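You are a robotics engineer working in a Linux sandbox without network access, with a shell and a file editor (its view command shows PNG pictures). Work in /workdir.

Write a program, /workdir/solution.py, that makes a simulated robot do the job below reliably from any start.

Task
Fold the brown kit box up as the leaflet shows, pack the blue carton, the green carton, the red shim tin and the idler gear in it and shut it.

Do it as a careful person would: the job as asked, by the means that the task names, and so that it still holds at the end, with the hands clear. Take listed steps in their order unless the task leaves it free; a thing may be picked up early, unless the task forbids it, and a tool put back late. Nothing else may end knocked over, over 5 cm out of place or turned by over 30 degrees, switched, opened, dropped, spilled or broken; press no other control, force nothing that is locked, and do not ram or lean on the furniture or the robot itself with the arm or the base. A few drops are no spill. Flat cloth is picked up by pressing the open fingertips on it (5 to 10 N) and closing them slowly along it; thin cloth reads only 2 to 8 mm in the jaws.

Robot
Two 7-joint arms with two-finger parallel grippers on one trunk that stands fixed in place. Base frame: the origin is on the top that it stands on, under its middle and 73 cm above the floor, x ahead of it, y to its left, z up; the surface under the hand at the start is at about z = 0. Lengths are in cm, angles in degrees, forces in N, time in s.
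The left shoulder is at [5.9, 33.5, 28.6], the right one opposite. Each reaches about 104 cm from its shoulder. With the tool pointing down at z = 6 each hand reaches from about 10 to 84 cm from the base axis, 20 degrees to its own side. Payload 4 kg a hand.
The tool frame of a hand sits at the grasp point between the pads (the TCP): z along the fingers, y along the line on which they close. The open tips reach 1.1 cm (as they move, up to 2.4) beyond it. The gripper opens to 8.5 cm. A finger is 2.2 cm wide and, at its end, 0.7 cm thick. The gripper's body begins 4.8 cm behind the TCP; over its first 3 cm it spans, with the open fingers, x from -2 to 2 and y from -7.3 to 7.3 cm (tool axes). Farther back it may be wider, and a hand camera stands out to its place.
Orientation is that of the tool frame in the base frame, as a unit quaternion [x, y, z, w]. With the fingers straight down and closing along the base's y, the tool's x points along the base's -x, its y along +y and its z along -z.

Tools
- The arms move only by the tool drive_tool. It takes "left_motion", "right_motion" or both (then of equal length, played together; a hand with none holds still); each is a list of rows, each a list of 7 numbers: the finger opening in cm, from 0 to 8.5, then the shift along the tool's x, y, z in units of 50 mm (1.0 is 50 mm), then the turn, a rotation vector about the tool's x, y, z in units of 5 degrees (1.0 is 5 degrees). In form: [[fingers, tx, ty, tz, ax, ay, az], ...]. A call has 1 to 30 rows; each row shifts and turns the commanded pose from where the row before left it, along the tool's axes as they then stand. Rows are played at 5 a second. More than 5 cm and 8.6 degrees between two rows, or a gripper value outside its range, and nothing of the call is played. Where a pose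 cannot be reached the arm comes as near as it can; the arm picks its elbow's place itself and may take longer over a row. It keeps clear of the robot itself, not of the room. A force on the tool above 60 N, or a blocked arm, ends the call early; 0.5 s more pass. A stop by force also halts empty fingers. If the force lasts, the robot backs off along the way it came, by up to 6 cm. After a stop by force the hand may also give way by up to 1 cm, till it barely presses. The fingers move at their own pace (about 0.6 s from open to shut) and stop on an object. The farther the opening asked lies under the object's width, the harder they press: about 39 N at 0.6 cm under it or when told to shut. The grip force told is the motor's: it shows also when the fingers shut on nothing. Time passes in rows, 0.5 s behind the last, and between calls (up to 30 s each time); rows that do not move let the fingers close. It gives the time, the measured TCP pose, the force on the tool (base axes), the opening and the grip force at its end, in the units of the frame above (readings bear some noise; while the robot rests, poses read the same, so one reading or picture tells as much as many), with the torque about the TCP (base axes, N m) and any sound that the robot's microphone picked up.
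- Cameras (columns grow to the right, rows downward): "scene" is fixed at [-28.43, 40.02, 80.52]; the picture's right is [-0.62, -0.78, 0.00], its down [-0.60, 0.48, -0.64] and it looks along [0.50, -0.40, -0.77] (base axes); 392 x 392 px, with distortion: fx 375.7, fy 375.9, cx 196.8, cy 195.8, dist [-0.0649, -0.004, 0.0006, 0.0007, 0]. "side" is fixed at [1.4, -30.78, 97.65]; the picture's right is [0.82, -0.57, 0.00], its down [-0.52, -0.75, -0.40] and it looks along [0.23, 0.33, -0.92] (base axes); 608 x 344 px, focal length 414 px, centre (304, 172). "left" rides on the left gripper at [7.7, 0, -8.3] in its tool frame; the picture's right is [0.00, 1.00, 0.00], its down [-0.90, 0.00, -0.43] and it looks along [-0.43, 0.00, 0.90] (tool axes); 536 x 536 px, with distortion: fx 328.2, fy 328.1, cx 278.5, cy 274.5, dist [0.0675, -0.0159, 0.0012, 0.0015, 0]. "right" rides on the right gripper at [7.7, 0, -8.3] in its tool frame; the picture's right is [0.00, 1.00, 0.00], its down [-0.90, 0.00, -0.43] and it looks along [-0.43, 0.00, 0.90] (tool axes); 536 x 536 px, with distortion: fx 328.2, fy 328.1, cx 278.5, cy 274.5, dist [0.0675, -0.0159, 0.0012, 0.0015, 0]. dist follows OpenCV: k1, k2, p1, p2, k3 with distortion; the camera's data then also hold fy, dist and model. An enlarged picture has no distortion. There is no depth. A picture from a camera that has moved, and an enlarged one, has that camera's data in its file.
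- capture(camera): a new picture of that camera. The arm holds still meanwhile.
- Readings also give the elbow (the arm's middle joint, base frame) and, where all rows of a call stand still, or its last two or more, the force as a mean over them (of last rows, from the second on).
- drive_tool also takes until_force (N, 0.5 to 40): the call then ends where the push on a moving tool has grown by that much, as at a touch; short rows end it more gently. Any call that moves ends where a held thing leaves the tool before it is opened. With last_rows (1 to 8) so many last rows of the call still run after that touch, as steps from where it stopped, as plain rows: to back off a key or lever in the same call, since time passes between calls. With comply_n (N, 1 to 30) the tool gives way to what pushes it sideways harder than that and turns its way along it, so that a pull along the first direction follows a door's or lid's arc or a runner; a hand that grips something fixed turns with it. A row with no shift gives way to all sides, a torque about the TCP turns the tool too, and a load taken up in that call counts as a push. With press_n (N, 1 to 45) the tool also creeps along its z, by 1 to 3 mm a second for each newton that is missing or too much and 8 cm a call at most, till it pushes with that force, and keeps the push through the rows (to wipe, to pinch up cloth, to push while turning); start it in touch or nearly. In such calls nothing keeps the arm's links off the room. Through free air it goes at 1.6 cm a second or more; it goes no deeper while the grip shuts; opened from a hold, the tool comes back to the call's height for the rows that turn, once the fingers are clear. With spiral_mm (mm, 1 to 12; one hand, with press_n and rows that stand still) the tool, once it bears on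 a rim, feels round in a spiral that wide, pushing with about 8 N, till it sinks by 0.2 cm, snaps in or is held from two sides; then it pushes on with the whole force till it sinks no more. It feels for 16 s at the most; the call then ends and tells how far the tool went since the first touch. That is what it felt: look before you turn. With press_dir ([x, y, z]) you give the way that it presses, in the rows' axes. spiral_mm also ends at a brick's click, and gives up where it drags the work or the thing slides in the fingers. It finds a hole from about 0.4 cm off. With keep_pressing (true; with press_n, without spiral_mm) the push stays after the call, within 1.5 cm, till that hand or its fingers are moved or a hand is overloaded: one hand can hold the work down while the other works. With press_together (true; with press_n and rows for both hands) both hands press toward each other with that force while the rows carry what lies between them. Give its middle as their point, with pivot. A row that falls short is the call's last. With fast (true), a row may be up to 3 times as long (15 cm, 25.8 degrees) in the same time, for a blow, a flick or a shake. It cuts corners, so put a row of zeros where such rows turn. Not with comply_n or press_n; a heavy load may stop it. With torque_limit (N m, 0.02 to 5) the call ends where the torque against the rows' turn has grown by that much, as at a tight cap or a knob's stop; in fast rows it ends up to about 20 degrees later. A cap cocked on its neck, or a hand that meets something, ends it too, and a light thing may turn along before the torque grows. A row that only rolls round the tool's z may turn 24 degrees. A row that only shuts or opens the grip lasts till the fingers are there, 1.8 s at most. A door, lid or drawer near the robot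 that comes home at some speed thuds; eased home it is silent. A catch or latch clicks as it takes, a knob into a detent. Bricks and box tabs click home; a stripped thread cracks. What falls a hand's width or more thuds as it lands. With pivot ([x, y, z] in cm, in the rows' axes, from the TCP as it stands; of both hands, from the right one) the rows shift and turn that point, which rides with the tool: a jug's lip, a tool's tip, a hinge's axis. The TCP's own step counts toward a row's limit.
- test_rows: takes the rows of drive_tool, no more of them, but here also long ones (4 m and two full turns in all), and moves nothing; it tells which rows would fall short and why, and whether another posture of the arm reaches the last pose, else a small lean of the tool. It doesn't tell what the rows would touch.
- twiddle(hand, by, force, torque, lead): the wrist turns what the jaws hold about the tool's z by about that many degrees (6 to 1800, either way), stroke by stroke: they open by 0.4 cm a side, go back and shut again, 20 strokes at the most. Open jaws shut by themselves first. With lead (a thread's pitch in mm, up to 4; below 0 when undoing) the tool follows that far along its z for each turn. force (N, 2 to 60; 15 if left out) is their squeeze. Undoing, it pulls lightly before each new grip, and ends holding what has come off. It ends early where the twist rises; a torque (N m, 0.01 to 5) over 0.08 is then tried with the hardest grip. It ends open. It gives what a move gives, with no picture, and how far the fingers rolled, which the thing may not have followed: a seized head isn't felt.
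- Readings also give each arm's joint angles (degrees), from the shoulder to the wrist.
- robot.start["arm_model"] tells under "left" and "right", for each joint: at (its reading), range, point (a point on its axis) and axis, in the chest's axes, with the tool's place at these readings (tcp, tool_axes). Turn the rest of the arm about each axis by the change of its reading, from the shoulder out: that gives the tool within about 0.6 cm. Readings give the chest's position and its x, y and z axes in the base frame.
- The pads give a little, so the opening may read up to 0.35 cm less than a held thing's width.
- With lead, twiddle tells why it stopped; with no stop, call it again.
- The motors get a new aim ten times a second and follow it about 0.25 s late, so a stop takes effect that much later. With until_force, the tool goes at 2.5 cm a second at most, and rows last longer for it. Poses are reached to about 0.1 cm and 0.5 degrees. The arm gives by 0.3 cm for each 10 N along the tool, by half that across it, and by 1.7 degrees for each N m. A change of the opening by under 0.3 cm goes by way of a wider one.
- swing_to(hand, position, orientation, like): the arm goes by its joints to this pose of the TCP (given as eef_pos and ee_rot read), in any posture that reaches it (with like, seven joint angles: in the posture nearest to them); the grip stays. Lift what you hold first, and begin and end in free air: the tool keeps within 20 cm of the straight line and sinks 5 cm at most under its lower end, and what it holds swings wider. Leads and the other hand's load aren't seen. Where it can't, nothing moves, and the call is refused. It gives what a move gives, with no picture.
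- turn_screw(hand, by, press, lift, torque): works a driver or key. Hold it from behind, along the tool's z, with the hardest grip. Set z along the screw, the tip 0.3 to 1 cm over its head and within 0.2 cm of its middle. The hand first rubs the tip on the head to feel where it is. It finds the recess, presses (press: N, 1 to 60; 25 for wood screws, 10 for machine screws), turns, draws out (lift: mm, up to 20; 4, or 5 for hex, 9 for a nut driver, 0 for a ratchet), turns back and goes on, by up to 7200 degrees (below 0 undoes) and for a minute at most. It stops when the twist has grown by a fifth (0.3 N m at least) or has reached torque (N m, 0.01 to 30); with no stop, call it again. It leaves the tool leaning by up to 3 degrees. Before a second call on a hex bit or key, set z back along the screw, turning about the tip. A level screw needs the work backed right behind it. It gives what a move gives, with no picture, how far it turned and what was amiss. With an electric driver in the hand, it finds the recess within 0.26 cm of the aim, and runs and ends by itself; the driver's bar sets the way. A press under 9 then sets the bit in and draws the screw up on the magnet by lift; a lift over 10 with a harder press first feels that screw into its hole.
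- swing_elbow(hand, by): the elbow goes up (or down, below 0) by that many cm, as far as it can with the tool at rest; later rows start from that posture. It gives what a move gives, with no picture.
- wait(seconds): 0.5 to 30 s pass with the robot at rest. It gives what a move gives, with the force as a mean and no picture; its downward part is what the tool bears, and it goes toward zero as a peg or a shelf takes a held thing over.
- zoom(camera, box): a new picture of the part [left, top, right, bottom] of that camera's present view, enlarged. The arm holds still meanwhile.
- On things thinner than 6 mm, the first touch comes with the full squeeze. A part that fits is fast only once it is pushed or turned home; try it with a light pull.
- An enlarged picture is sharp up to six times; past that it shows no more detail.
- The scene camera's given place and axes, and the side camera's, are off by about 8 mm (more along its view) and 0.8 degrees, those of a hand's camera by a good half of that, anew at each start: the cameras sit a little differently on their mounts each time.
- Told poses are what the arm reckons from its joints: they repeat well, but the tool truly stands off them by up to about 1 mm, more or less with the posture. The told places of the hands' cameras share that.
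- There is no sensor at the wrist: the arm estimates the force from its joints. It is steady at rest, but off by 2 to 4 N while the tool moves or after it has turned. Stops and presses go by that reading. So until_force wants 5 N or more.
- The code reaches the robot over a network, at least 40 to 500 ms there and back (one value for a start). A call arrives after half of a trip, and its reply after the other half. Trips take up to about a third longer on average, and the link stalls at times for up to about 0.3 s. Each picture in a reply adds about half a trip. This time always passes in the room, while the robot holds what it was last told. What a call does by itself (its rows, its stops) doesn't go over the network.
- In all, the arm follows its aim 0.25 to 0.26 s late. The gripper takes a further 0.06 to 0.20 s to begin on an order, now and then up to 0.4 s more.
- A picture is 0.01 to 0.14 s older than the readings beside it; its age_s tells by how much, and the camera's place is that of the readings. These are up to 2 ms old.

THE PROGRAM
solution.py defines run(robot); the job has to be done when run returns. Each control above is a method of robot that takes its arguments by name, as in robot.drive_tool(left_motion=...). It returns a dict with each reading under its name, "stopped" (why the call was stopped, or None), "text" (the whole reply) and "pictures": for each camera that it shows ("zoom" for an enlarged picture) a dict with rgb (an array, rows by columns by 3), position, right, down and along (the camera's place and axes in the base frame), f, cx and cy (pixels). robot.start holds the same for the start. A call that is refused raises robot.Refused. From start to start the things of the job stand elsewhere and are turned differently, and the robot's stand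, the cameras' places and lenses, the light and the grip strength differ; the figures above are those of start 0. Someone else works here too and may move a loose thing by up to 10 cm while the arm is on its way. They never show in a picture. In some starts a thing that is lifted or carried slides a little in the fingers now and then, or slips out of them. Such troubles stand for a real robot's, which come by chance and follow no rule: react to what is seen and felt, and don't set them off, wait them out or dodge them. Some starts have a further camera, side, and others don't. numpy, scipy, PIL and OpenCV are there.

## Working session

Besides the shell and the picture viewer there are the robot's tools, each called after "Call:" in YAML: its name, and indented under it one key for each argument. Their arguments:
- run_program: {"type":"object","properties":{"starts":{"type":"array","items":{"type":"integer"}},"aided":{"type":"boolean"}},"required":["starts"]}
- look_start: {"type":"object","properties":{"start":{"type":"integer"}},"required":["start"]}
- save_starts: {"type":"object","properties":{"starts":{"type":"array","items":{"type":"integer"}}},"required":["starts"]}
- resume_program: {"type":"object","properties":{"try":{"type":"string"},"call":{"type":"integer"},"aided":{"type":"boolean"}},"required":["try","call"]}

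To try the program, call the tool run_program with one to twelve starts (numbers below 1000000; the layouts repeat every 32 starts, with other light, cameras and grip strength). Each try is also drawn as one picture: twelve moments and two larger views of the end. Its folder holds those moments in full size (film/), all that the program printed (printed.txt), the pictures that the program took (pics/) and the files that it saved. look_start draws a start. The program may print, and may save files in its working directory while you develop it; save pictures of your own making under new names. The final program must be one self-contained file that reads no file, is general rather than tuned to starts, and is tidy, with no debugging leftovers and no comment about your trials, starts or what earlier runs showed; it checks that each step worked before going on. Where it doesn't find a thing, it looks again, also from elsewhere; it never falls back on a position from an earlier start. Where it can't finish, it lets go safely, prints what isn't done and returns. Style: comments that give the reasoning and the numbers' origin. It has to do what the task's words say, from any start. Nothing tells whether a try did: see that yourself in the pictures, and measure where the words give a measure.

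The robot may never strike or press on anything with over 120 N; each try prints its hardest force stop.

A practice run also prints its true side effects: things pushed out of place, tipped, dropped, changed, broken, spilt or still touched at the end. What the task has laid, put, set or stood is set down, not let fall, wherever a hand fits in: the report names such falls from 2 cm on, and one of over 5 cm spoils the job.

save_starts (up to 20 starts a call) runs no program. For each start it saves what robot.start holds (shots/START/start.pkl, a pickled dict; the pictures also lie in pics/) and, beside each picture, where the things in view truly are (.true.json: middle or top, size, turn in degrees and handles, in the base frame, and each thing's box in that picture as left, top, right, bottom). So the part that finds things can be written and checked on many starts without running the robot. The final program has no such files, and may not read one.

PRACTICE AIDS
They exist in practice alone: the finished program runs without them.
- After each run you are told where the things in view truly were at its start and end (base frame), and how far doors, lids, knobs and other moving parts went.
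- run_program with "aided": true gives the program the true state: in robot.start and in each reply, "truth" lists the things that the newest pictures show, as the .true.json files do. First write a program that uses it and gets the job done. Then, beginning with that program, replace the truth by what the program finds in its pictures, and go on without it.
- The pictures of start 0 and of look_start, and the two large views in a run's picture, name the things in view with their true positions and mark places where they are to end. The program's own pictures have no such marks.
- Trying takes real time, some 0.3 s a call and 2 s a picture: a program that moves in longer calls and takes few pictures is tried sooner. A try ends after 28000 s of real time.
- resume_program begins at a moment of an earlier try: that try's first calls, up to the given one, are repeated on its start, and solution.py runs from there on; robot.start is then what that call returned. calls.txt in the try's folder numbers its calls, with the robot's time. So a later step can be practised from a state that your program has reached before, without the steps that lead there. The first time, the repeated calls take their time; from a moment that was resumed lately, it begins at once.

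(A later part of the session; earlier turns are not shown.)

```bash
cd /workdir && ls -la . src dev && wc -l src/* dev/*.py
```

```text
.:
total 72
drwxr-xr-x  9 agent agent  4096 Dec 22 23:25 .
drwxr-xr-x 22 root  root   4096 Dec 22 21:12 ..
drwxr-xr-x  2 agent agent  4096 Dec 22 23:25 dev
-rwxr-xr-x  1 agent agent   128 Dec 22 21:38 lg
drwxr-xr-x  2 agent agent  4096 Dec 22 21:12 pics
drwxr-xr-x 38 agent agent  4096 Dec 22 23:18 runs
drwxr-xr-x 34 agent agent  4096 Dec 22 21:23 shots
-rw-r--r--  1 agent agent 14844 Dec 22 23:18 solution.py
drwxr-xr-x  2 agent agent  4096 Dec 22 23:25 src
drwxr-xr-x  3 agent agent  4096 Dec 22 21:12 start0
-rw-r--r--  1 agent agent   639 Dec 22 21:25 tab.py
drwxr-xr-x  2 agent agent  4096 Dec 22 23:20 v
-rwxr-xr-x  1 agent agent   155 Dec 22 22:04 vw

dev:
total 116
drwxr-xr-x 2 agent agent 4096 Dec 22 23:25 .
drwxr-xr-x 9 agent agent 4096 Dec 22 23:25 ..
-rw-r--r-- 1 agent agent  546 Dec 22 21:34 cam.py
-rw-r--r-- 1 agent agent 3116 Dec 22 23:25 dbg.py
-rw-r--r-- 1 agent agent  863 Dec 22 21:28 e1.py
-rw-r--r-- 1 agent agent 1694 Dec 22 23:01 e10.py
-rw-r--r-- 1 agent agent 1145 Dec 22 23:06 e11.py
-rw-r--r-- 1 agent agent 2164 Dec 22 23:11 e12.py
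-rw-r--r-- 1 agent agent 1535 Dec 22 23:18 e13.py
-rw-r--r-- 1 agent agent  648 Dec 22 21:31 e2.py
-rw-r--r-- 1 agent agent 1161 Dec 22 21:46 e3.py
-rw-r--r-- 1 agent agent 1055 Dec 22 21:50 e4.py
-rw-r--r-- 1 agent agent 1257 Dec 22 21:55 e5.py
-rw-r--r-- 1 agent agent  761 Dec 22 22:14 e6.py
-rw-r--r-- 1 agent agent 1209 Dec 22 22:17 e7.py
-rw-r--r-- 1 agent agent  818 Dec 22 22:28 e8.py
-rw-r--r-- 1 agent agent  366 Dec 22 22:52 e9.py
-rw-r--r-- 1 agent agent  945 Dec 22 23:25 eyes_truth.py
-rw-r--r-- 1 agent agent 4388 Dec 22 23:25 fake.py
-rw-r--r-- 1 agent agent 1145 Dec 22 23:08 flap_ok.py
-rw-r--r-- 1 agent agent 7918 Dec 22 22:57 lib0.py
-rw-r--r-- 1 agent agent  636 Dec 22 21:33 mont.py
-rw-r--r-- 1 agent agent 2164 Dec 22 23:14 pack_ok.py
-rw-r--r-- 1 agent agent  818 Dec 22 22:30 roll_ok.py
-rw-r--r-- 1 agent agent 1535 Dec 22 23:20 shut_ok.py
-rw-r--r-- 1 agent agent 5391 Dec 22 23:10 steps.py

src:
total 56
drwxr-xr-x 2 agent agent  4096 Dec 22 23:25 .
drwxr-xr-x 9 agent agent  4096 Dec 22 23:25 ..
-rw-r--r-- 1 agent agent 10547 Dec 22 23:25 1_base.py
-rw-r--r-- 1 agent agent  1376 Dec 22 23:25 2_model.py
-rw-r--r-- 1 agent agent 15176 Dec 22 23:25 4_job.py
-rw-r--r-- 1 agent agent 12491 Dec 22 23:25 5_run.py
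  259 src/1_base.py
   27 src/2_model.py
  305 src/4_job.py
  289 src/5_run.py
   11 dev/cam.py
   62 dev/dbg.py
   19 dev/e1.py
   27 dev/e10.py
   17 dev/e11.py
   28 dev/e12.py
   21 dev/e13.py
   14 dev/e2.py
   22 dev/e3.py
   23 dev/e4.py
   24 dev/e5.py
   13 dev/e6.py
   21 dev/e7.py
   15 dev/e8.py
    8 dev/e9.py
   17 dev/eyes_truth.py
   61 dev/fake.py
   17 dev/flap_ok.py
  140 dev/lib0.py
   11 dev/mont.py
   28 dev/pack_ok.py
   15 dev/roll_ok.py
   21 dev/shut_ok.py
   88 dev/steps.py
 1603 total
```

```bash
cd /workdir && cat src/1_base.py src/2_model.py
```

```text
"""Fold the brown kit box from its flat blank, pack four parts in it and shut it.

The leaflet's order is kept: sides up, front ears in, front wall up and its inner wall
rolled into the slots, back ears in, back wall and lid up, wings and flap in; then the parts
go in and the lid is tucked shut.  Mostly one hand holds the box while the other folds.

Creased card springs back to a little over half of the angle it was bent to, so each panel
that has to stand by itself is bent far past a right angle.  Only the lid's flap is left
springy: its push against the front wall is what keeps the lid shut.

Between steps both hand cameras look at the box, and a hinged model of it is fitted to its
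outline.  That gives the place for the next step and shows whether the last one worked.

Units are cm, degrees, N and s.  The box frame has its origin under the middle of the
bottom, X toward the front wall, Y to the left.  A side s is +1 (left) or -1 (right).
"""
import re
from collections import namedtuple

import cv2
import numpy as np
from scipy import ndimage
from scipy.optimize import least_squares
from scipy.spatial.transform import Rotation

LEFT, RIGHT = 1, -1
SIDES = (LEFT, RIGHT)
HAND = {LEFT: "left", RIGHT: "right"}


class Trouble(Exception):
    """A step did not go as planned; it may be tried again."""


class GiveUp(Exception):
    """The job cannot be finished."""


# ---------------------------------------------------------------- geometry

def vec(*values):
    return np.array(values, float)


def sin(degrees):
    return np.sin(np.radians(degrees))


def cos(degrees):
    return np.cos(np.radians(degrees))


def polar(radius, degrees):
    return radius * vec(cos(degrees), sin(degrees))


def bearing(v):
    return np.degrees(np.arctan2(v[1], v[0]))


def wrap(degrees):
    return (degrees + 180) % 360 - 180


def turn(axis, degrees):
    """Rotation matrix about the axis 'x', 'y' or 'z'."""
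    i, j = {"x": (1, 2), "y": (2, 0), "z": (0, 1)}[axis]
    R = np.eye(3)
    R[i, i] = R[j, j] = cos(degrees)
    R[i, j], R[j, i] = -sin(degrees), sin(degrees)
    return R


def down(yaw=0, x=0, y=0):
    """Fingers down, the camera toward `yaw`, the wrist leaning toward +X and +Y by x and y."""
    return turn("x", -y) @ turn("y", x) @ turn("z", yaw) @ np.diag([1.0, -1.0, -1.0])


# The fingertips, from the gripper's data and from touching the table with them.
OPEN = 8.5
PAD = 0.65          # a pad's thickness, so half that of the shut fingers
HALF_WIDTH = 1.1    # half a finger's width


def tip_reach(gap):
    """How far the tips stand beyond the TCP: they swing forward as they close."""
    return np.interp(gap, [1, 3, 4, 5, 6, 7, 8, 8.5], [2.39, 2.33, 2.22, 2.07, 1.87, 1.61, 1.29, 1.1])


# A waypoint: TCP, tool axes, finger opening, and the longest row on the way there.
Way = namedtuple("Way", "p R gap step", defaults=(4.5,))


class Frame(namedtuple("Frame", "x y heading")):
    """A place and a heading on the table."""

    def world(self, points):
        return np.asarray(points, float) @ turn("z", self.heading).T + (self.x, self.y, 0)

    def local(self, points):
        return (np.asarray(points, float) - (self.x, self.y, 0)) @ turn("z", self.heading)

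    def way(self, point, R, gap=0.0, step=4.5, at=(0, 0)):
        """The waypoint that brings the fingertips' spot `at` (tool x, y) to `point`."""
        R = turn("z", self.heading) @ R
        return Way(self.world(point) - R @ vec(*at, tip_reach(gap)), R, gap, step)


TABLE = Frame(0, 0, 0)


# ---------------------------------------------------------------- arms

class Chain:
    """One arm's kinematics, from the model that the robot gives of itself."""

    def __init__(self, start, hand):
        model, chest = start["arm_model"][hand], vec(*start["chest position"])
        self.at = vec(*model["at"])
        self.points = np.array(model["point"]) + chest
        self.axes = np.array(model["axis"], float)
        self.axes /= np.linalg.norm(self.axes, axis=1, keepdims=True)
        self.tcp, self.tool = vec(*model["tcp"]) + chest, np.array(model["tool_axes"]).T
        self.shoulder = self.points[1]
        self.hand_length = np.linalg.norm(self.points[5] - self.tcp)

    def wrist(self, way):
        return way.p - self.hand_length * way.R[:, 2]

    def forward(self, joints):
        """TCP, tool axes, and each joint's point and axis at these joint angles."""
        R, shift, points, axes = np.eye(3), np.zeros(3), [], []
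        turns = Rotation.from_rotvec(self.axes * np.radians(joints - self.at)[:, None]).as_matrix()
        for point, axis, Q in zip(self.points, self.axes, turns):
            points.append(R @ point + shift)
            axes.append(R @ axis)
            shift, R = R @ (point - Q @ point) + shift, R @ Q
        return R @ self.tcp + shift, R @ self.tool, np.array(points), np.array(axes)

    def posture(self, way):
        """Joint angles for a waypoint with the elbow straight up (third joint at zero)."""
        joints = vec(-bearing(self.wrist(way) - self.shoulder), 25, 0, 100, 0, 55, 0)
        for _ in range(60):
            p, R, points, axes = self.forward(joints)
            error = np.r_[(way.p - p) / self.hand_length,
                          Rotation.from_matrix(way.R @ R.T).as_rotvec(), -np.radians(joints[2])]
            J = np.r_[np.cross(axes, p - points).T / self.hand_length, axes.T, np.eye(7)[2:3]]
            change = np.linalg.solve(J.T @ J + 1e-4 * np.eye(7), J.T @ error)
            largest = np.abs(change).max()
            if largest < 1e-3:
                break
            joints += np.degrees(change) * min(1, 0.4 / largest)
        return wrap(joints)


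class Arms:
    """Drives the hands through absolute waypoints, keeping track of their commanded poses."""

    def __init__(self, robot):
        self.robot, self.reading, self.clicks = robot, robot.start, 0
        self.chain = {s: Chain(robot.start, HAND[s]) for s in SIDES}
        self.aim = {s: Way(*self.pose(s), min(self.gap(s), OPEN)) for s in SIDES}

    def pose(self, s):
        return (vec(*self.reading[HAND[s] + "_eef_pos"]),
                Rotation.from_quat(self.reading[HAND[s] + "_ee_rot"]).as_matrix())

    def gap(self, s):
        return self.reading[HAND[s] + "_finger_gap"]

    def sync(self):
        """Take the measured poses for the commanded ones: true in free air and after a stop."""
        self.aim = {s: Way(*self.pose(s), self.aim[s].gap) for s in SIDES}

    def call(self, control, **arguments):
        try:
            reply = getattr(self.robot, control)(**arguments)
        except self.robot.Refused as refusal:
            raise Trouble(f"{control} was refused: {refusal}") from None
        if "left_eef_pos" in reply:
            self.reading = reply
        self.clicks += str(reply.get("heard", "")).count("click")
        return reply

    @staticmethod
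    def rows(start, end, count):
        """`count` equal rows for a straight move between two waypoints."""
        twist = Rotation.from_matrix(start.R.T @ end.R).as_rotvec() / count
        rows = []
        for i in range(count):
            R = start.R @ Rotation.from_rotvec(twist * i).as_matrix()
            gap = np.clip(start.gap + (end.gap - start.gap) * (i + 1) / count, 0, OPEN)
            rows.append(np.r_[gap, R.T @ (end.p - start.p) / count / 5, np.degrees(twist) / 5].tolist())
        return rows

    @staticmethod
    def row_count(start, end):
        angle = np.degrees(Rotation.from_matrix(start.R.T @ end.R).magnitude())
        return int(np.ceil(max(np.linalg.norm(end.p - start.p) / end.step, angle / 8.4, 1) - 1e-6))

    def move(self, paths, wait=0.0, **options):
        """Play {side: waypoints}; the hands reach their n-th waypoints together."""
        rows, stage, aim = {s: [] for s in paths}, [], dict(self.aim)
        for i in range(max(map(len, paths.values())) + round(wait * 5)):
            goal = {s: path[min(i, len(path) - 1)] for s, path in paths.items()}
            count = max(self.row_count(aim[s], goal[s]) for s in paths)
            for s in paths:
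                rows[s] += self.rows(aim[s], goal[s], count)
            stage += [i] * count
            aim.update(goal)
        for first in range(0, len(stage), 30):
            motions = {HAND[s] + "_motion": rows[s][first:first + 30] for s in paths}
            reply = self.call("drive_tool", **motions, **options)
            why = reply["stopped"] or ("out of reach" in reply["text"] and "a pose is out of reach")
            if not why:
                continue
            told = re.search(r"row (\d+)", reply["stopped"] or reply["text"])
            row = min(first + (int(told[1]) if told else 30), len(stage)) - 1
            for s in paths:
                self.aim[s] = self.aim[s]._replace(gap=rows[s][row][0])
            self.sync()
            if "left the tool" in why:
                # Card that yields between the fingers also ends a call this way, so go on:
                # the finger gap tells the caller whether something is really lost.
                rest = {s: path[min(stage[row], len(path) - 1):] for s, path in paths.items()}
                self.move(rest, wait, **options)
            elif "as was asked" not in why:
                raise Trouble(why)
            return
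        self.aim = aim

    def grip(self, s, gap=0.0):
        """Open or shut one hand where it stands; gives the opening that it reaches."""
        self.move({s: [self.aim[s]._replace(gap=gap)]}, wait=0.2)
        return self.gap(s)

    def above(self, s, height):
        """The waypoint straight above a hand's commanded pose."""
        return self.aim[s]._replace(p=self.aim[s].p + (0, 0, height), step=4.5)

    def can_reach(self, s, path):
        rows = [self.rows(a, b, 1)[0] for a, b in zip([self.aim[s]] + path, path)]
        return "fall short" not in self.call("test_rows", **{HAND[s] + "_motion": rows})["text"]

    def swing(self, s, way):
        self.call("swing_to", hand=HAND[s], position=way.p.tolist(),
                  orientation=Rotation.from_matrix(way.R).as_quat().tolist(),
                  like=self.chain[s].posture(way).tolist())
        self.sync()

    def park(self, paths):
        """Move to rest in free air.  Elbows wander during rows, so set them upright again."""
        self.move(paths, wait=0.2)
        for s, path in paths.items():
            drift = self.chain[s].posture(path[-1]) - self.reading[HAND[s] + "_joint angles"]
            if np.abs(drift).max() > 20:
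                self.swing(s, path[-1])


# ---------------------------------------------------------------- the box and the parts

# Creases and panel widths, measured on rectified pictures of the flat blank.
CARD = 0.3
WALL_X, WALL_Y, WALL = 6.9, 9.15, 4.3   # the bottom's half length and width, a wall's height
EAR_X = 6.6                             # the ears' creases
TOP_X, INNER_X, END_X = 11.25, 11.9, 16.2   # the front wall's two top creases and its cut end
LID, FLAP = 12.8, 3.4                   # lengths of the lid and of its flap
WING_Y = 8.7                            # the wings' creases
DOUBLE_X = 6.6                          # middle of the finished, three-ply front wall

# Size (length, width, height) and whether the part is round.
PARTS = {
    "blue carton": ((5.0, 5.0, 2.0), False),
    "green carton": ((5.2, 4.4, 1.8), False),
    "red shim tin": ((4.8, 4.8, 1.8), True),
    "idler gear": ((4.1, 4.1, 1.7), True),
}

# Where the box is worked on.  The trunk's bracket ends at x = 7; the table may end at
# x = 35, or the leaflet rise from x = 43; and a wrist cannot come within 25 cm of its shoulder.
FLAT_PLACE = Frame(22.5, 0, 0)      # a hand still fits beyond the flat front end
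LID_PLACE = Frame(34.5, 0, 0)       # the flat lid can rise past the trunk
WING_PLACE = Frame(33, 0, 0)
PACK_PLACE = Frame(30.5, -1.5, 20)  # turned, so that hands pass both the leaflet and the trunk
```

```bash
cd /workdir && cat src/4_job.py
```

```text
# ---------------------------------------------------------------- folding

def hold_down(box, x, y, R, force):
    """Waypoints that press the shut fingers on the box's bottom (the arm gives 0.03 cm per N)."""
    corner = abs(R[2, 0]) * HALF_WIDTH + abs(R[2, 1]) * PAD
    touch = CARD + corner
    return [box.way((x, y, 8), R), box.way((x, y, touch + 0.6), R),
            box.way((x, y, touch - 0.15 - 0.032 * force), R, step=0.4)]


def edge_lift(box, hinge, outward, width, half):
    """Waypoints that bring upright, shut fingers to a flat panel's cut edge, and that raise it.

    Nothing fits under the card.  The fingertip stands on the table and is driven 0.6 cm
    'into' the edge, which presses with some 12 N; friction then takes the edge up, and must
    do so briskly, since it creeps off the pad.  From 45 degrees on the tip is under the panel.
    """
    def tip(r, z, step=4.5):
        return box.way((*(hinge + outward * (r + half)), z), down(), step=step)

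    approach = [tip(width + 0.7, 8), tip(width + 0.7, 0.7), tip(width + 0.6, -0.08, 0.35)]
    lift = [tip(width - 0.6, -0.08, 0.35)]
    lift += [tip(*polar(width - bite, angle))
             for angle, bite in ((5, 0.65), (12, 0.8), (20, 0.9), (28, 0.9), (36, 0.9), (45, 0.9))]
    return approach, lift


def drag(arms, box, goal):
    """Slide the flat blank with the fingertips of both hands, 18 cm apart."""
    middle = (np.clip(box.local((24, 0, 0))[0], -5.5, 3), 0, 0)     # on the card at any heading
    start, swivel = box.world(middle), wrap(goal.heading - box.heading)
    shift = goal.world(middle) - start

    def tip(s, share, z, step):
        hands = Frame(*(start + share * shift)[:2], (share - 0.55) * swivel)
        return hands.way((0, s * 9, z), down(), step=step)

    # The card creeps under the pads, so the hands go a tenth farther.
    arms.move({s: [tip(s, 0, 6, 4.5), tip(s, 0, 0.9, 4.5), tip(s, 0, -0.1, 0.4)]
               + [tip(s, share, -0.1, 1.5) for share in np.linspace(0, 1.1, 7)[1:]]
               + [tip(s, 1.1, -0.1, 1), tip(s, 1.1, 5, 4.5)] for s in SIDES})


def raise_side(arms, box, s):
    """Stand up one side wall.  140 degrees leave it near 80; more would crush its ears."""
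    x = 3   # ahead of the middle, where the wrists have room
    approach, lift = edge_lift(box, vec(x, s * WALL_Y), vec(0, s), WALL, PAD)

    def behind(angle):
        y, z = polar(3.6, angle) + polar(CARD / 2, angle - 90)
        return box.way((x, s * (WALL_Y + y + PAD), z + CARD / 2), down())

    arms.move({s: approach, -s: hold_down(box, x, -s * 3, down(y=-s * 20), 25)})
    arms.move({s: lift + [behind(a) for a in np.linspace(55, 143, 8)]}, wait=2.2)
    arms.move({s: [behind(a) for a in (120, 100, 80, 65)] + [box.way((x, s * 12, 8), down())],
               -s: [arms.aim[-s]] * 4 + [arms.above(-s, 8)]})


def fold_front_ear(arms, box, s):
    def behind(angle, z=1.5):
        return box.way((EAR_X + 3.8 * cos(angle) + HALF_WIDTH * sin(angle),
                        s * (WALL_Y + CARD / 2 - 3.8 * sin(angle) + PAD * cos(angle)), z), down())

    arms.move({s: [behind(-45, 8), behind(-45)], -s: hold_down(box, 0, -s * 3, down(y=-s * 20), 20)})
    arms.move({s: [behind(a) for a in np.linspace(-20, 135, 8)]}, wait=2)
    arms.move({s: [behind(100), behind(70, 2), behind(70, 8)],
               -s: [arms.aim[-s]] * 2 + [arms.above(-s, 8)]})


def roll_front(arms, box):
    """Raise the front wall and roll its inner wall over the ears, down to the bottom."""
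    def tip(x, z, edge, step=0.7):
        return box.way((x, 0, z), down(), step=step, at=(edge * HALF_WIDTH, 0))

    def on_inner_wall(wall, hook, r):
        """The spot r down the inner wall's back, for the wall's angle and the hook's own."""
        top = (WALL_X, CARD / 2) + polar(TOP_X - WALL_X, wall)
        top += polar(INNER_X - TOP_X, wall + min(hook - 12, 90))
        return top + polar(r, wall + hook) + polar(CARD / 2, wall + hook - 90)

    approach, lift = edge_lift(box, vec(TOP_X, 0), vec(1, 0), END_X - TOP_X, HALF_WIDTH)
    arms.move({LEFT: approach, RIGHT: hold_down(box, -4.5, 0, down(-90, x=-14, y=-14), 38)})
    # The top creases are the weakest: they give first and make a hook, which, pushed
    # from behind, takes the wall up and passes over the ears.
    hook = [tip(*on_inner_wall(*angles, 3.7), -1) for angles in
            ((0, 60), (0, 75), (0, 90), (10, 100), (30, 95), (50, 90), (70, 85), (85, 82), (90, 82))]
    arms.move({LEFT: lift + hook})
    # Rolling the hook down also draws the ears and the sides square.
    arms.move({LEFT: [tip(*on_inner_wall(90, a, 3.2), 1) for a in (88, 105, 120, 135, 150)]})
    # The tabs now scrape on the bottom.  Pushed low down they yield at about 26 N, which
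    # takes an aim 2 cm beyond the wall; they then stay wedged near their slots.
    push = [tip(x, z, 1, 0.4) for x, z in ((4.3, 0.8), (5.4, 1), (6, 1.1), (8.4, 1.1))]
    arms.move({LEFT: push}, wait=0.6)
    arms.move({LEFT: [tip(5, 1.1, 1, 1.5), tip(5, 8, 1, 4.5)],
               RIGHT: [arms.aim[RIGHT], arms.above(RIGHT, 8)]})


def pinch_front(arms, box, s, y=0.0, lean=0.0):
    """Take the box by its three-ply front wall."""
    R = down(s * 90, y=lean)
    arms.move({s: [box.way((DOUBLE_X, y, z), R, 5) for z in (9, 1.3)]})
    if not 2 * CARD < arms.grip(s) < 4 * CARD:
        raise Trouble("the front wall is not rolled over the ears")


def lock_front(arms, box):
    """Squeeze the front wall, which brings the tabs over their slots, and press them home."""
    def over(z, gap, step=4.5):
        return box.way((DOUBLE_X, 0, z), down(90), gap, step)

    pinch_front(arms, box, LEFT)
    arms.grip(LEFT, 3)
    # The wall's top is 4.65 high; aiming 0.6 lower presses with some 15 N.
    arms.move({LEFT: [over(6.5, 3), over(6.5, 0), over(5.3, 0), over(4.05, 0, 0.3), over(4.05, 0), over(8, 0)]})


def carry(arms, box, goal):
    pinch_front(arms, box, LEFT)
    there = goal.way((DOUBLE_X, 0, 1.3), down(90), step=2)
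    arms.move({LEFT: [there]})
    arms.grip(LEFT, 3)
    arms.move({LEFT: [arms.above(LEFT, 7)]})


def fold_back_ear(arms, box, s):
    """Back ears must end square, or they stand on the back wall: that takes about 160 degrees."""
    def behind(angle, z=1.5):
        return box.way((-EAR_X - 3.8 * cos(angle) - 2 * PAD * sin(angle),
                        s * (WALL_Y + CARD / 2 - 3.8 * sin(angle) + HALF_WIDTH * cos(angle)), z), down(s * 90))

    arms.move({s: [behind(-50, 8), behind(-50)],
               -s: hold_down(box, -2, -s * 2, down(-s * 90, x=10, y=-s * 18), 25)})
    arms.move({s: [behind(a) for a in np.linspace(-20, 157, 8)]}, wait=1.6)
    arms.move({s: [behind(100), behind(70, 2), behind(70, 8)],
               -s: [arms.aim[-s]] * 2 + [arms.above(-s, 8)]})


def lid_points(back, lid, flap):
    """(X, z) of the flap's crease and of its cut end, for the three creases' angles."""
    crease = (-WALL_X, CARD / 2) + polar(WALL, 180 - back) + polar(LID, 180 - back - lid)
    return crease, crease + polar(FLAP, 180 - back - lid - flap)


# The upright lid stands a little behind its crease, so that the back wall stays off the ears.
LID_X = -7.3
FLAP_Z = CARD / 2 + WALL + LID


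def on_lid(box, s, z, gap, step=4.5):
    """Astride the upright lid from above, leaning aside to leave room for the other hand."""
    return box.way((LID_X, s * 4, z), down(s * 90, y=s * 22), gap, step)


def pinch_lid(arms, box, s):
    arms.move({s: [on_lid(box, s, FLAP_Z - 2, 2.5, 1.5)]})
    if not CARD / 2 < arms.grip(s) < 2 * CARD:
        raise Trouble("the lid is not in the fingers")


def raise_lid(arms, box, angles):
    """Stand back wall and lid upright at WING_PLACE; the right hand ends holding the lid.

    The left hand tips the box nose down, so that the right one can fork the flap's end in
    mid air; the box is then set down again while that end goes on up.
    """
    nose = vec(WALL_X + CARD / 2, 0, 0)
    chord = lid_points(angles["back"], angles["lid"], angles["flap"])[1] - (-WALL_X, CARD / 2)
    slope, length = 180 - bearing(chord), np.linalg.norm(chord)
    # (tilt, lift, step back): rising and drawing back keeps the hand off what stands ahead.
    tipping = [(10, 1.3, 0), (20, 3.3, 1), (30, 4, 3)] if wrap(slope) < 25 else [(0, 0, 0)]
    home = vec(0, 0, box.x - WING_PLACE.x)

    def tipped(point, tilt, lift, back):
        return nose + turn("y", tilt) @ (vec(*point) - nose) + (-back, 0, lift)

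    def carrier(tip):
        return box.way(tipped((DOUBLE_X, 0, 1.3), *tip), turn("y", tip[0]) @ down(90))

    def fork(tip, angle, offset=(0, 0, -3), gap=8):
        x, z = (-WALL_X, CARD / 2) + polar(length, 180 - angle)
        return box.way(tipped((x, -4.5, z), *tip) + offset, down(-90, y=-15), gap, at=(0, gap / 2))

    pinch_front(arms, box, LEFT)
    top, slope = vec(*tipping[-1]), wrap(slope)
    arms.move({LEFT: [carrier(tip) for tip in tipping], RIGHT: [fork(top, slope, (6, -12, 4))]})
    arms.move({RIGHT: [fork(top, slope, (-1.5, 0, 3)), fork(top, slope, (-1.5, 0, -3))]})
    shares = np.linspace(0, 1, 14)
    arms.move({LEFT: [carrier(top + u * (home - top)) for u in shares],
               RIGHT: [fork(top + u * (home - top), slope + u * (90 - slope)) for u in shares]
               + [fork(home, 90, (-0.3, 0, -3), 2.5)]})
    box = Frame(*box.world((-home[2], 0, 0))[:2], box.heading)
    pinch_lid(arms, box, RIGHT)
    arms.grip(LEFT, 3)
    arms.move({LEFT: [arms.above(LEFT, 8)]})
    return box


def fold_wing(arms, box, s):
    """Fold one wing of the lid, which the other hand holds upright.

    Wings only enter the box if they rest past square, so each is creased flat on the lid.
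    A pinched lid swivels easily; hence the wing is twisted and squeezed, never just pushed.
    """
    crease = vec(LID_X, s * WING_Y, 12.5)

    def pinching(angle, gap, r=2.2):
        Q = turn("z", -s * angle)
        return box.way(crease + Q @ (0, s * r, 0), Q @ down(s * 90, y=s * 14), gap)

    def astride(angle, gap, r=2.2, step=1):
        """One finger on the wing's back, the other behind the lid, the crease between them."""
        out, ahead = polar(r, angle) + polar(CARD / 2, angle - 90)
        R = turn("z", s * min(45, 90 - angle / 2)) @ down(s * 90, y=s * 6)
        return box.way(crease + (ahead, s * out, 0), R, gap, step, at=(-HALF_WIDTH, s * gap / 2))

    def beside(ahead, out, gap):
        return box.way(crease + (ahead, s * out, 0), down(s * 90, y=s * 6), gap)

    arms.move({s: [beside(8, 7, 4), pinching(0, 4, 6.5), pinching(0, 4)]})
    if arms.grip(s) > CARD / 2:
        arms.move({s: [pinching(a, 0) for a in range(8, 113, 8)]})
        arms.move({s: [pinching(104, 1.2), pinching(80, 1.2, 2.4), pinching(56, 1.2, 2.4),
                       pinching(50, 1.2, 6.5), pinching(0, 2, 6.5)]})
    else:
        arms.move({s: [pinching(0, 2, 6.5)]})
    for _ in range(3):
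        arms.move({s: [astride(25, 3.8, 5.5, 2), astride(45, 3.8, step=2), astride(70, 3.8), astride(90, 3.8),
                       astride(110, 3.1), astride(130, 2.4), astride(150, 1.6, 2.4)]})
        arms.move({s: [astride(168, 0.6, 2.6), astride(178, 0, 2.6)]}, wait=2)
        two_ply = 1.6 * CARD < arms.gap(s) < 3.4 * CARD
        arms.move({s: [beside(1.5, -0.4, 4.5), beside(1.8, 0.3, 5.5), beside(1.8, 5, 5.5)]})
        if two_ply:
            return
    raise Trouble("a wing would not fold")


def hand_over(arms, box):
    """Pass the upright lid from the right hand to the left."""
    arms.move({LEFT: [box.way((LID_X, 13, 19), down(90, y=14), 4), on_lid(box, LEFT, 19, 4, 3)]})
    pinch_lid(arms, box, LEFT)
    arms.grip(RIGHT, 3)
    arms.move({RIGHT: [on_lid(box, RIGHT, 19, 3), box.way((LID_X, -15, 19), down(-90, y=-14), 3)]})


def fold_flap(arms, box):
    """With the lid in the left hand: take the box to PACK_PLACE, crease the flap, lay the lid back."""
    def pinching(angle, gap=0, r=1.3, back=90):
        x, z = lid_points(back, 0, 0)[0] + ((LID_X + WALL_X) * (back == 90), 0)
        Q = turn("y", angle + back - 90)
        return PACK_PLACE.way(vec(x, 3, z) + Q @ (0, 0, r), Q @ down(90, y=0.6 * (back - 40)), gap)

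    arms.move({RIGHT: [box.way((DOUBLE_X, -11, 12), down(-90, y=-15), 5)]})
    pinch_front(arms, box, RIGHT, -4, -15)
    arms.move({LEFT: [on_lid(PACK_PLACE, LEFT, FLAP_Z - 2, 0, 1)],
               RIGHT: [PACK_PLACE.way((DOUBLE_X, -4, 1.3), down(-90, y=-15), step=1)]})
    arms.grip(LEFT, 1.5)
    arms.move({LEFT: [pinching(0, 1.5)._replace(step=1)]})
    if arms.grip(LEFT) < CARD / 2:
        raise Trouble("the flap is not in the fingers")
    # 96 degrees leave the flap at 45, and the back wall by now rests at 40.
    arms.move({LEFT: [pinching(a) for a in range(8, 97, 8)]}, wait=2)
    arms.move({LEFT: [pinching(70)] + [pinching(45, back=b) for b in (90, 80, 70, 60, 50, 42)]})
    arms.move({s: [arms.aim[s]._replace(gap=3)] for s in SIDES}, wait=0.2)
    arms.move({LEFT: [pinching(45, 3, 8, 42)], RIGHT: [arms.above(RIGHT, 8)]})


def shut_lid(arms, box, angles):
    """Swing the lid over, tuck its flap behind the front wall and press it down.

    The left hand's rear finger pushes the lid, 2.2 cm from the flap's crease, while its
    front finger bends the flap.  The right hand keeps the box from sliding: first in front,
    then, against the push on the flap, from behind.
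    """
    rear, front = 2.2, 1.7

    def fork(point, gap=8, lean=0, step=2):
        return box.way((point[0], 0, point[1]), down(90, x=lean), gap, step, at=(0, -gap / 2))

    def on_top(slope):
        return (-WALL_X, WALL + CARD / 2) + polar(LID - rear, slope) + polar(CARD / 2, slope + 90)

    def tucking(slope, flap):
        span = (rear, -CARD / 2) + polar(front, -flap) + polar(CARD / 2, 90 - flap)
        return fork(on_top(slope), np.linalg.norm(span), -slope - bearing(span), 0.7)

    def stop(x, y, z, lean_x, lean_y, step=4.5):
        return box.way((x, y, z), down(-90, x=lean_x, y=lean_y), step=step)

    lid = np.clip(angles["lid"], 0, 50)
    rising = [lid_points(back, lid, 0)[0] - (CARD / 2, rear)
              for back in np.linspace(angles["back"], max(90 - lid, angles["back"]), 6)]
    start = rising[0] - (2, 0)
    arms.move({LEFT: [fork((-8, 22), step=4.5), fork(start + (0, 9), step=4.5), fork(start, step=4.5)],
               RIGHT: [stop(9.5, -10, 10, 8, -30), stop(9, -4, 3, 8, -30), stop(7.9, -4, 3, 8, -30, 0.6)]})
    arms.move({LEFT: [fork(p) for p in rising + [on_top(a) for a in np.linspace(80 - 0.7 * lid, 42, 5)]]})
    arms.move({RIGHT: [stop(9.5, -12, 3, 8, -30), stop(5, -14, 4, 0, -15), stop(-9.5, -12, 4, 0, -8),
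                       stop(-9.5, -2, 3, -4, -14), stop(-7.9, -2, 3, -4, -14, 0.6)]})
    arms.move({LEFT: [fork(on_top(33)), fork(on_top(27), 8, -7), fork(on_top(27), 3.8, -14)]})
    arms.move({LEFT: [tucking(*pair) for pair in ((27, 45), (26, 60), (25, 75), (24, 90), (23, 102), (22, 114),
                                                  (22, 114), (18, 114), (15, 114), (11, 114))]})
    arms.move({LEFT: [fork(on_top(11), 3.3, 20), fork(on_top(11), 5)]
               + [fork(on_top(a), 5, step=0.7) for a in (7, 3, 0, -1, -1)]})
    arms.move({s: [arms.above(s, 8)] for s in SIDES})
```

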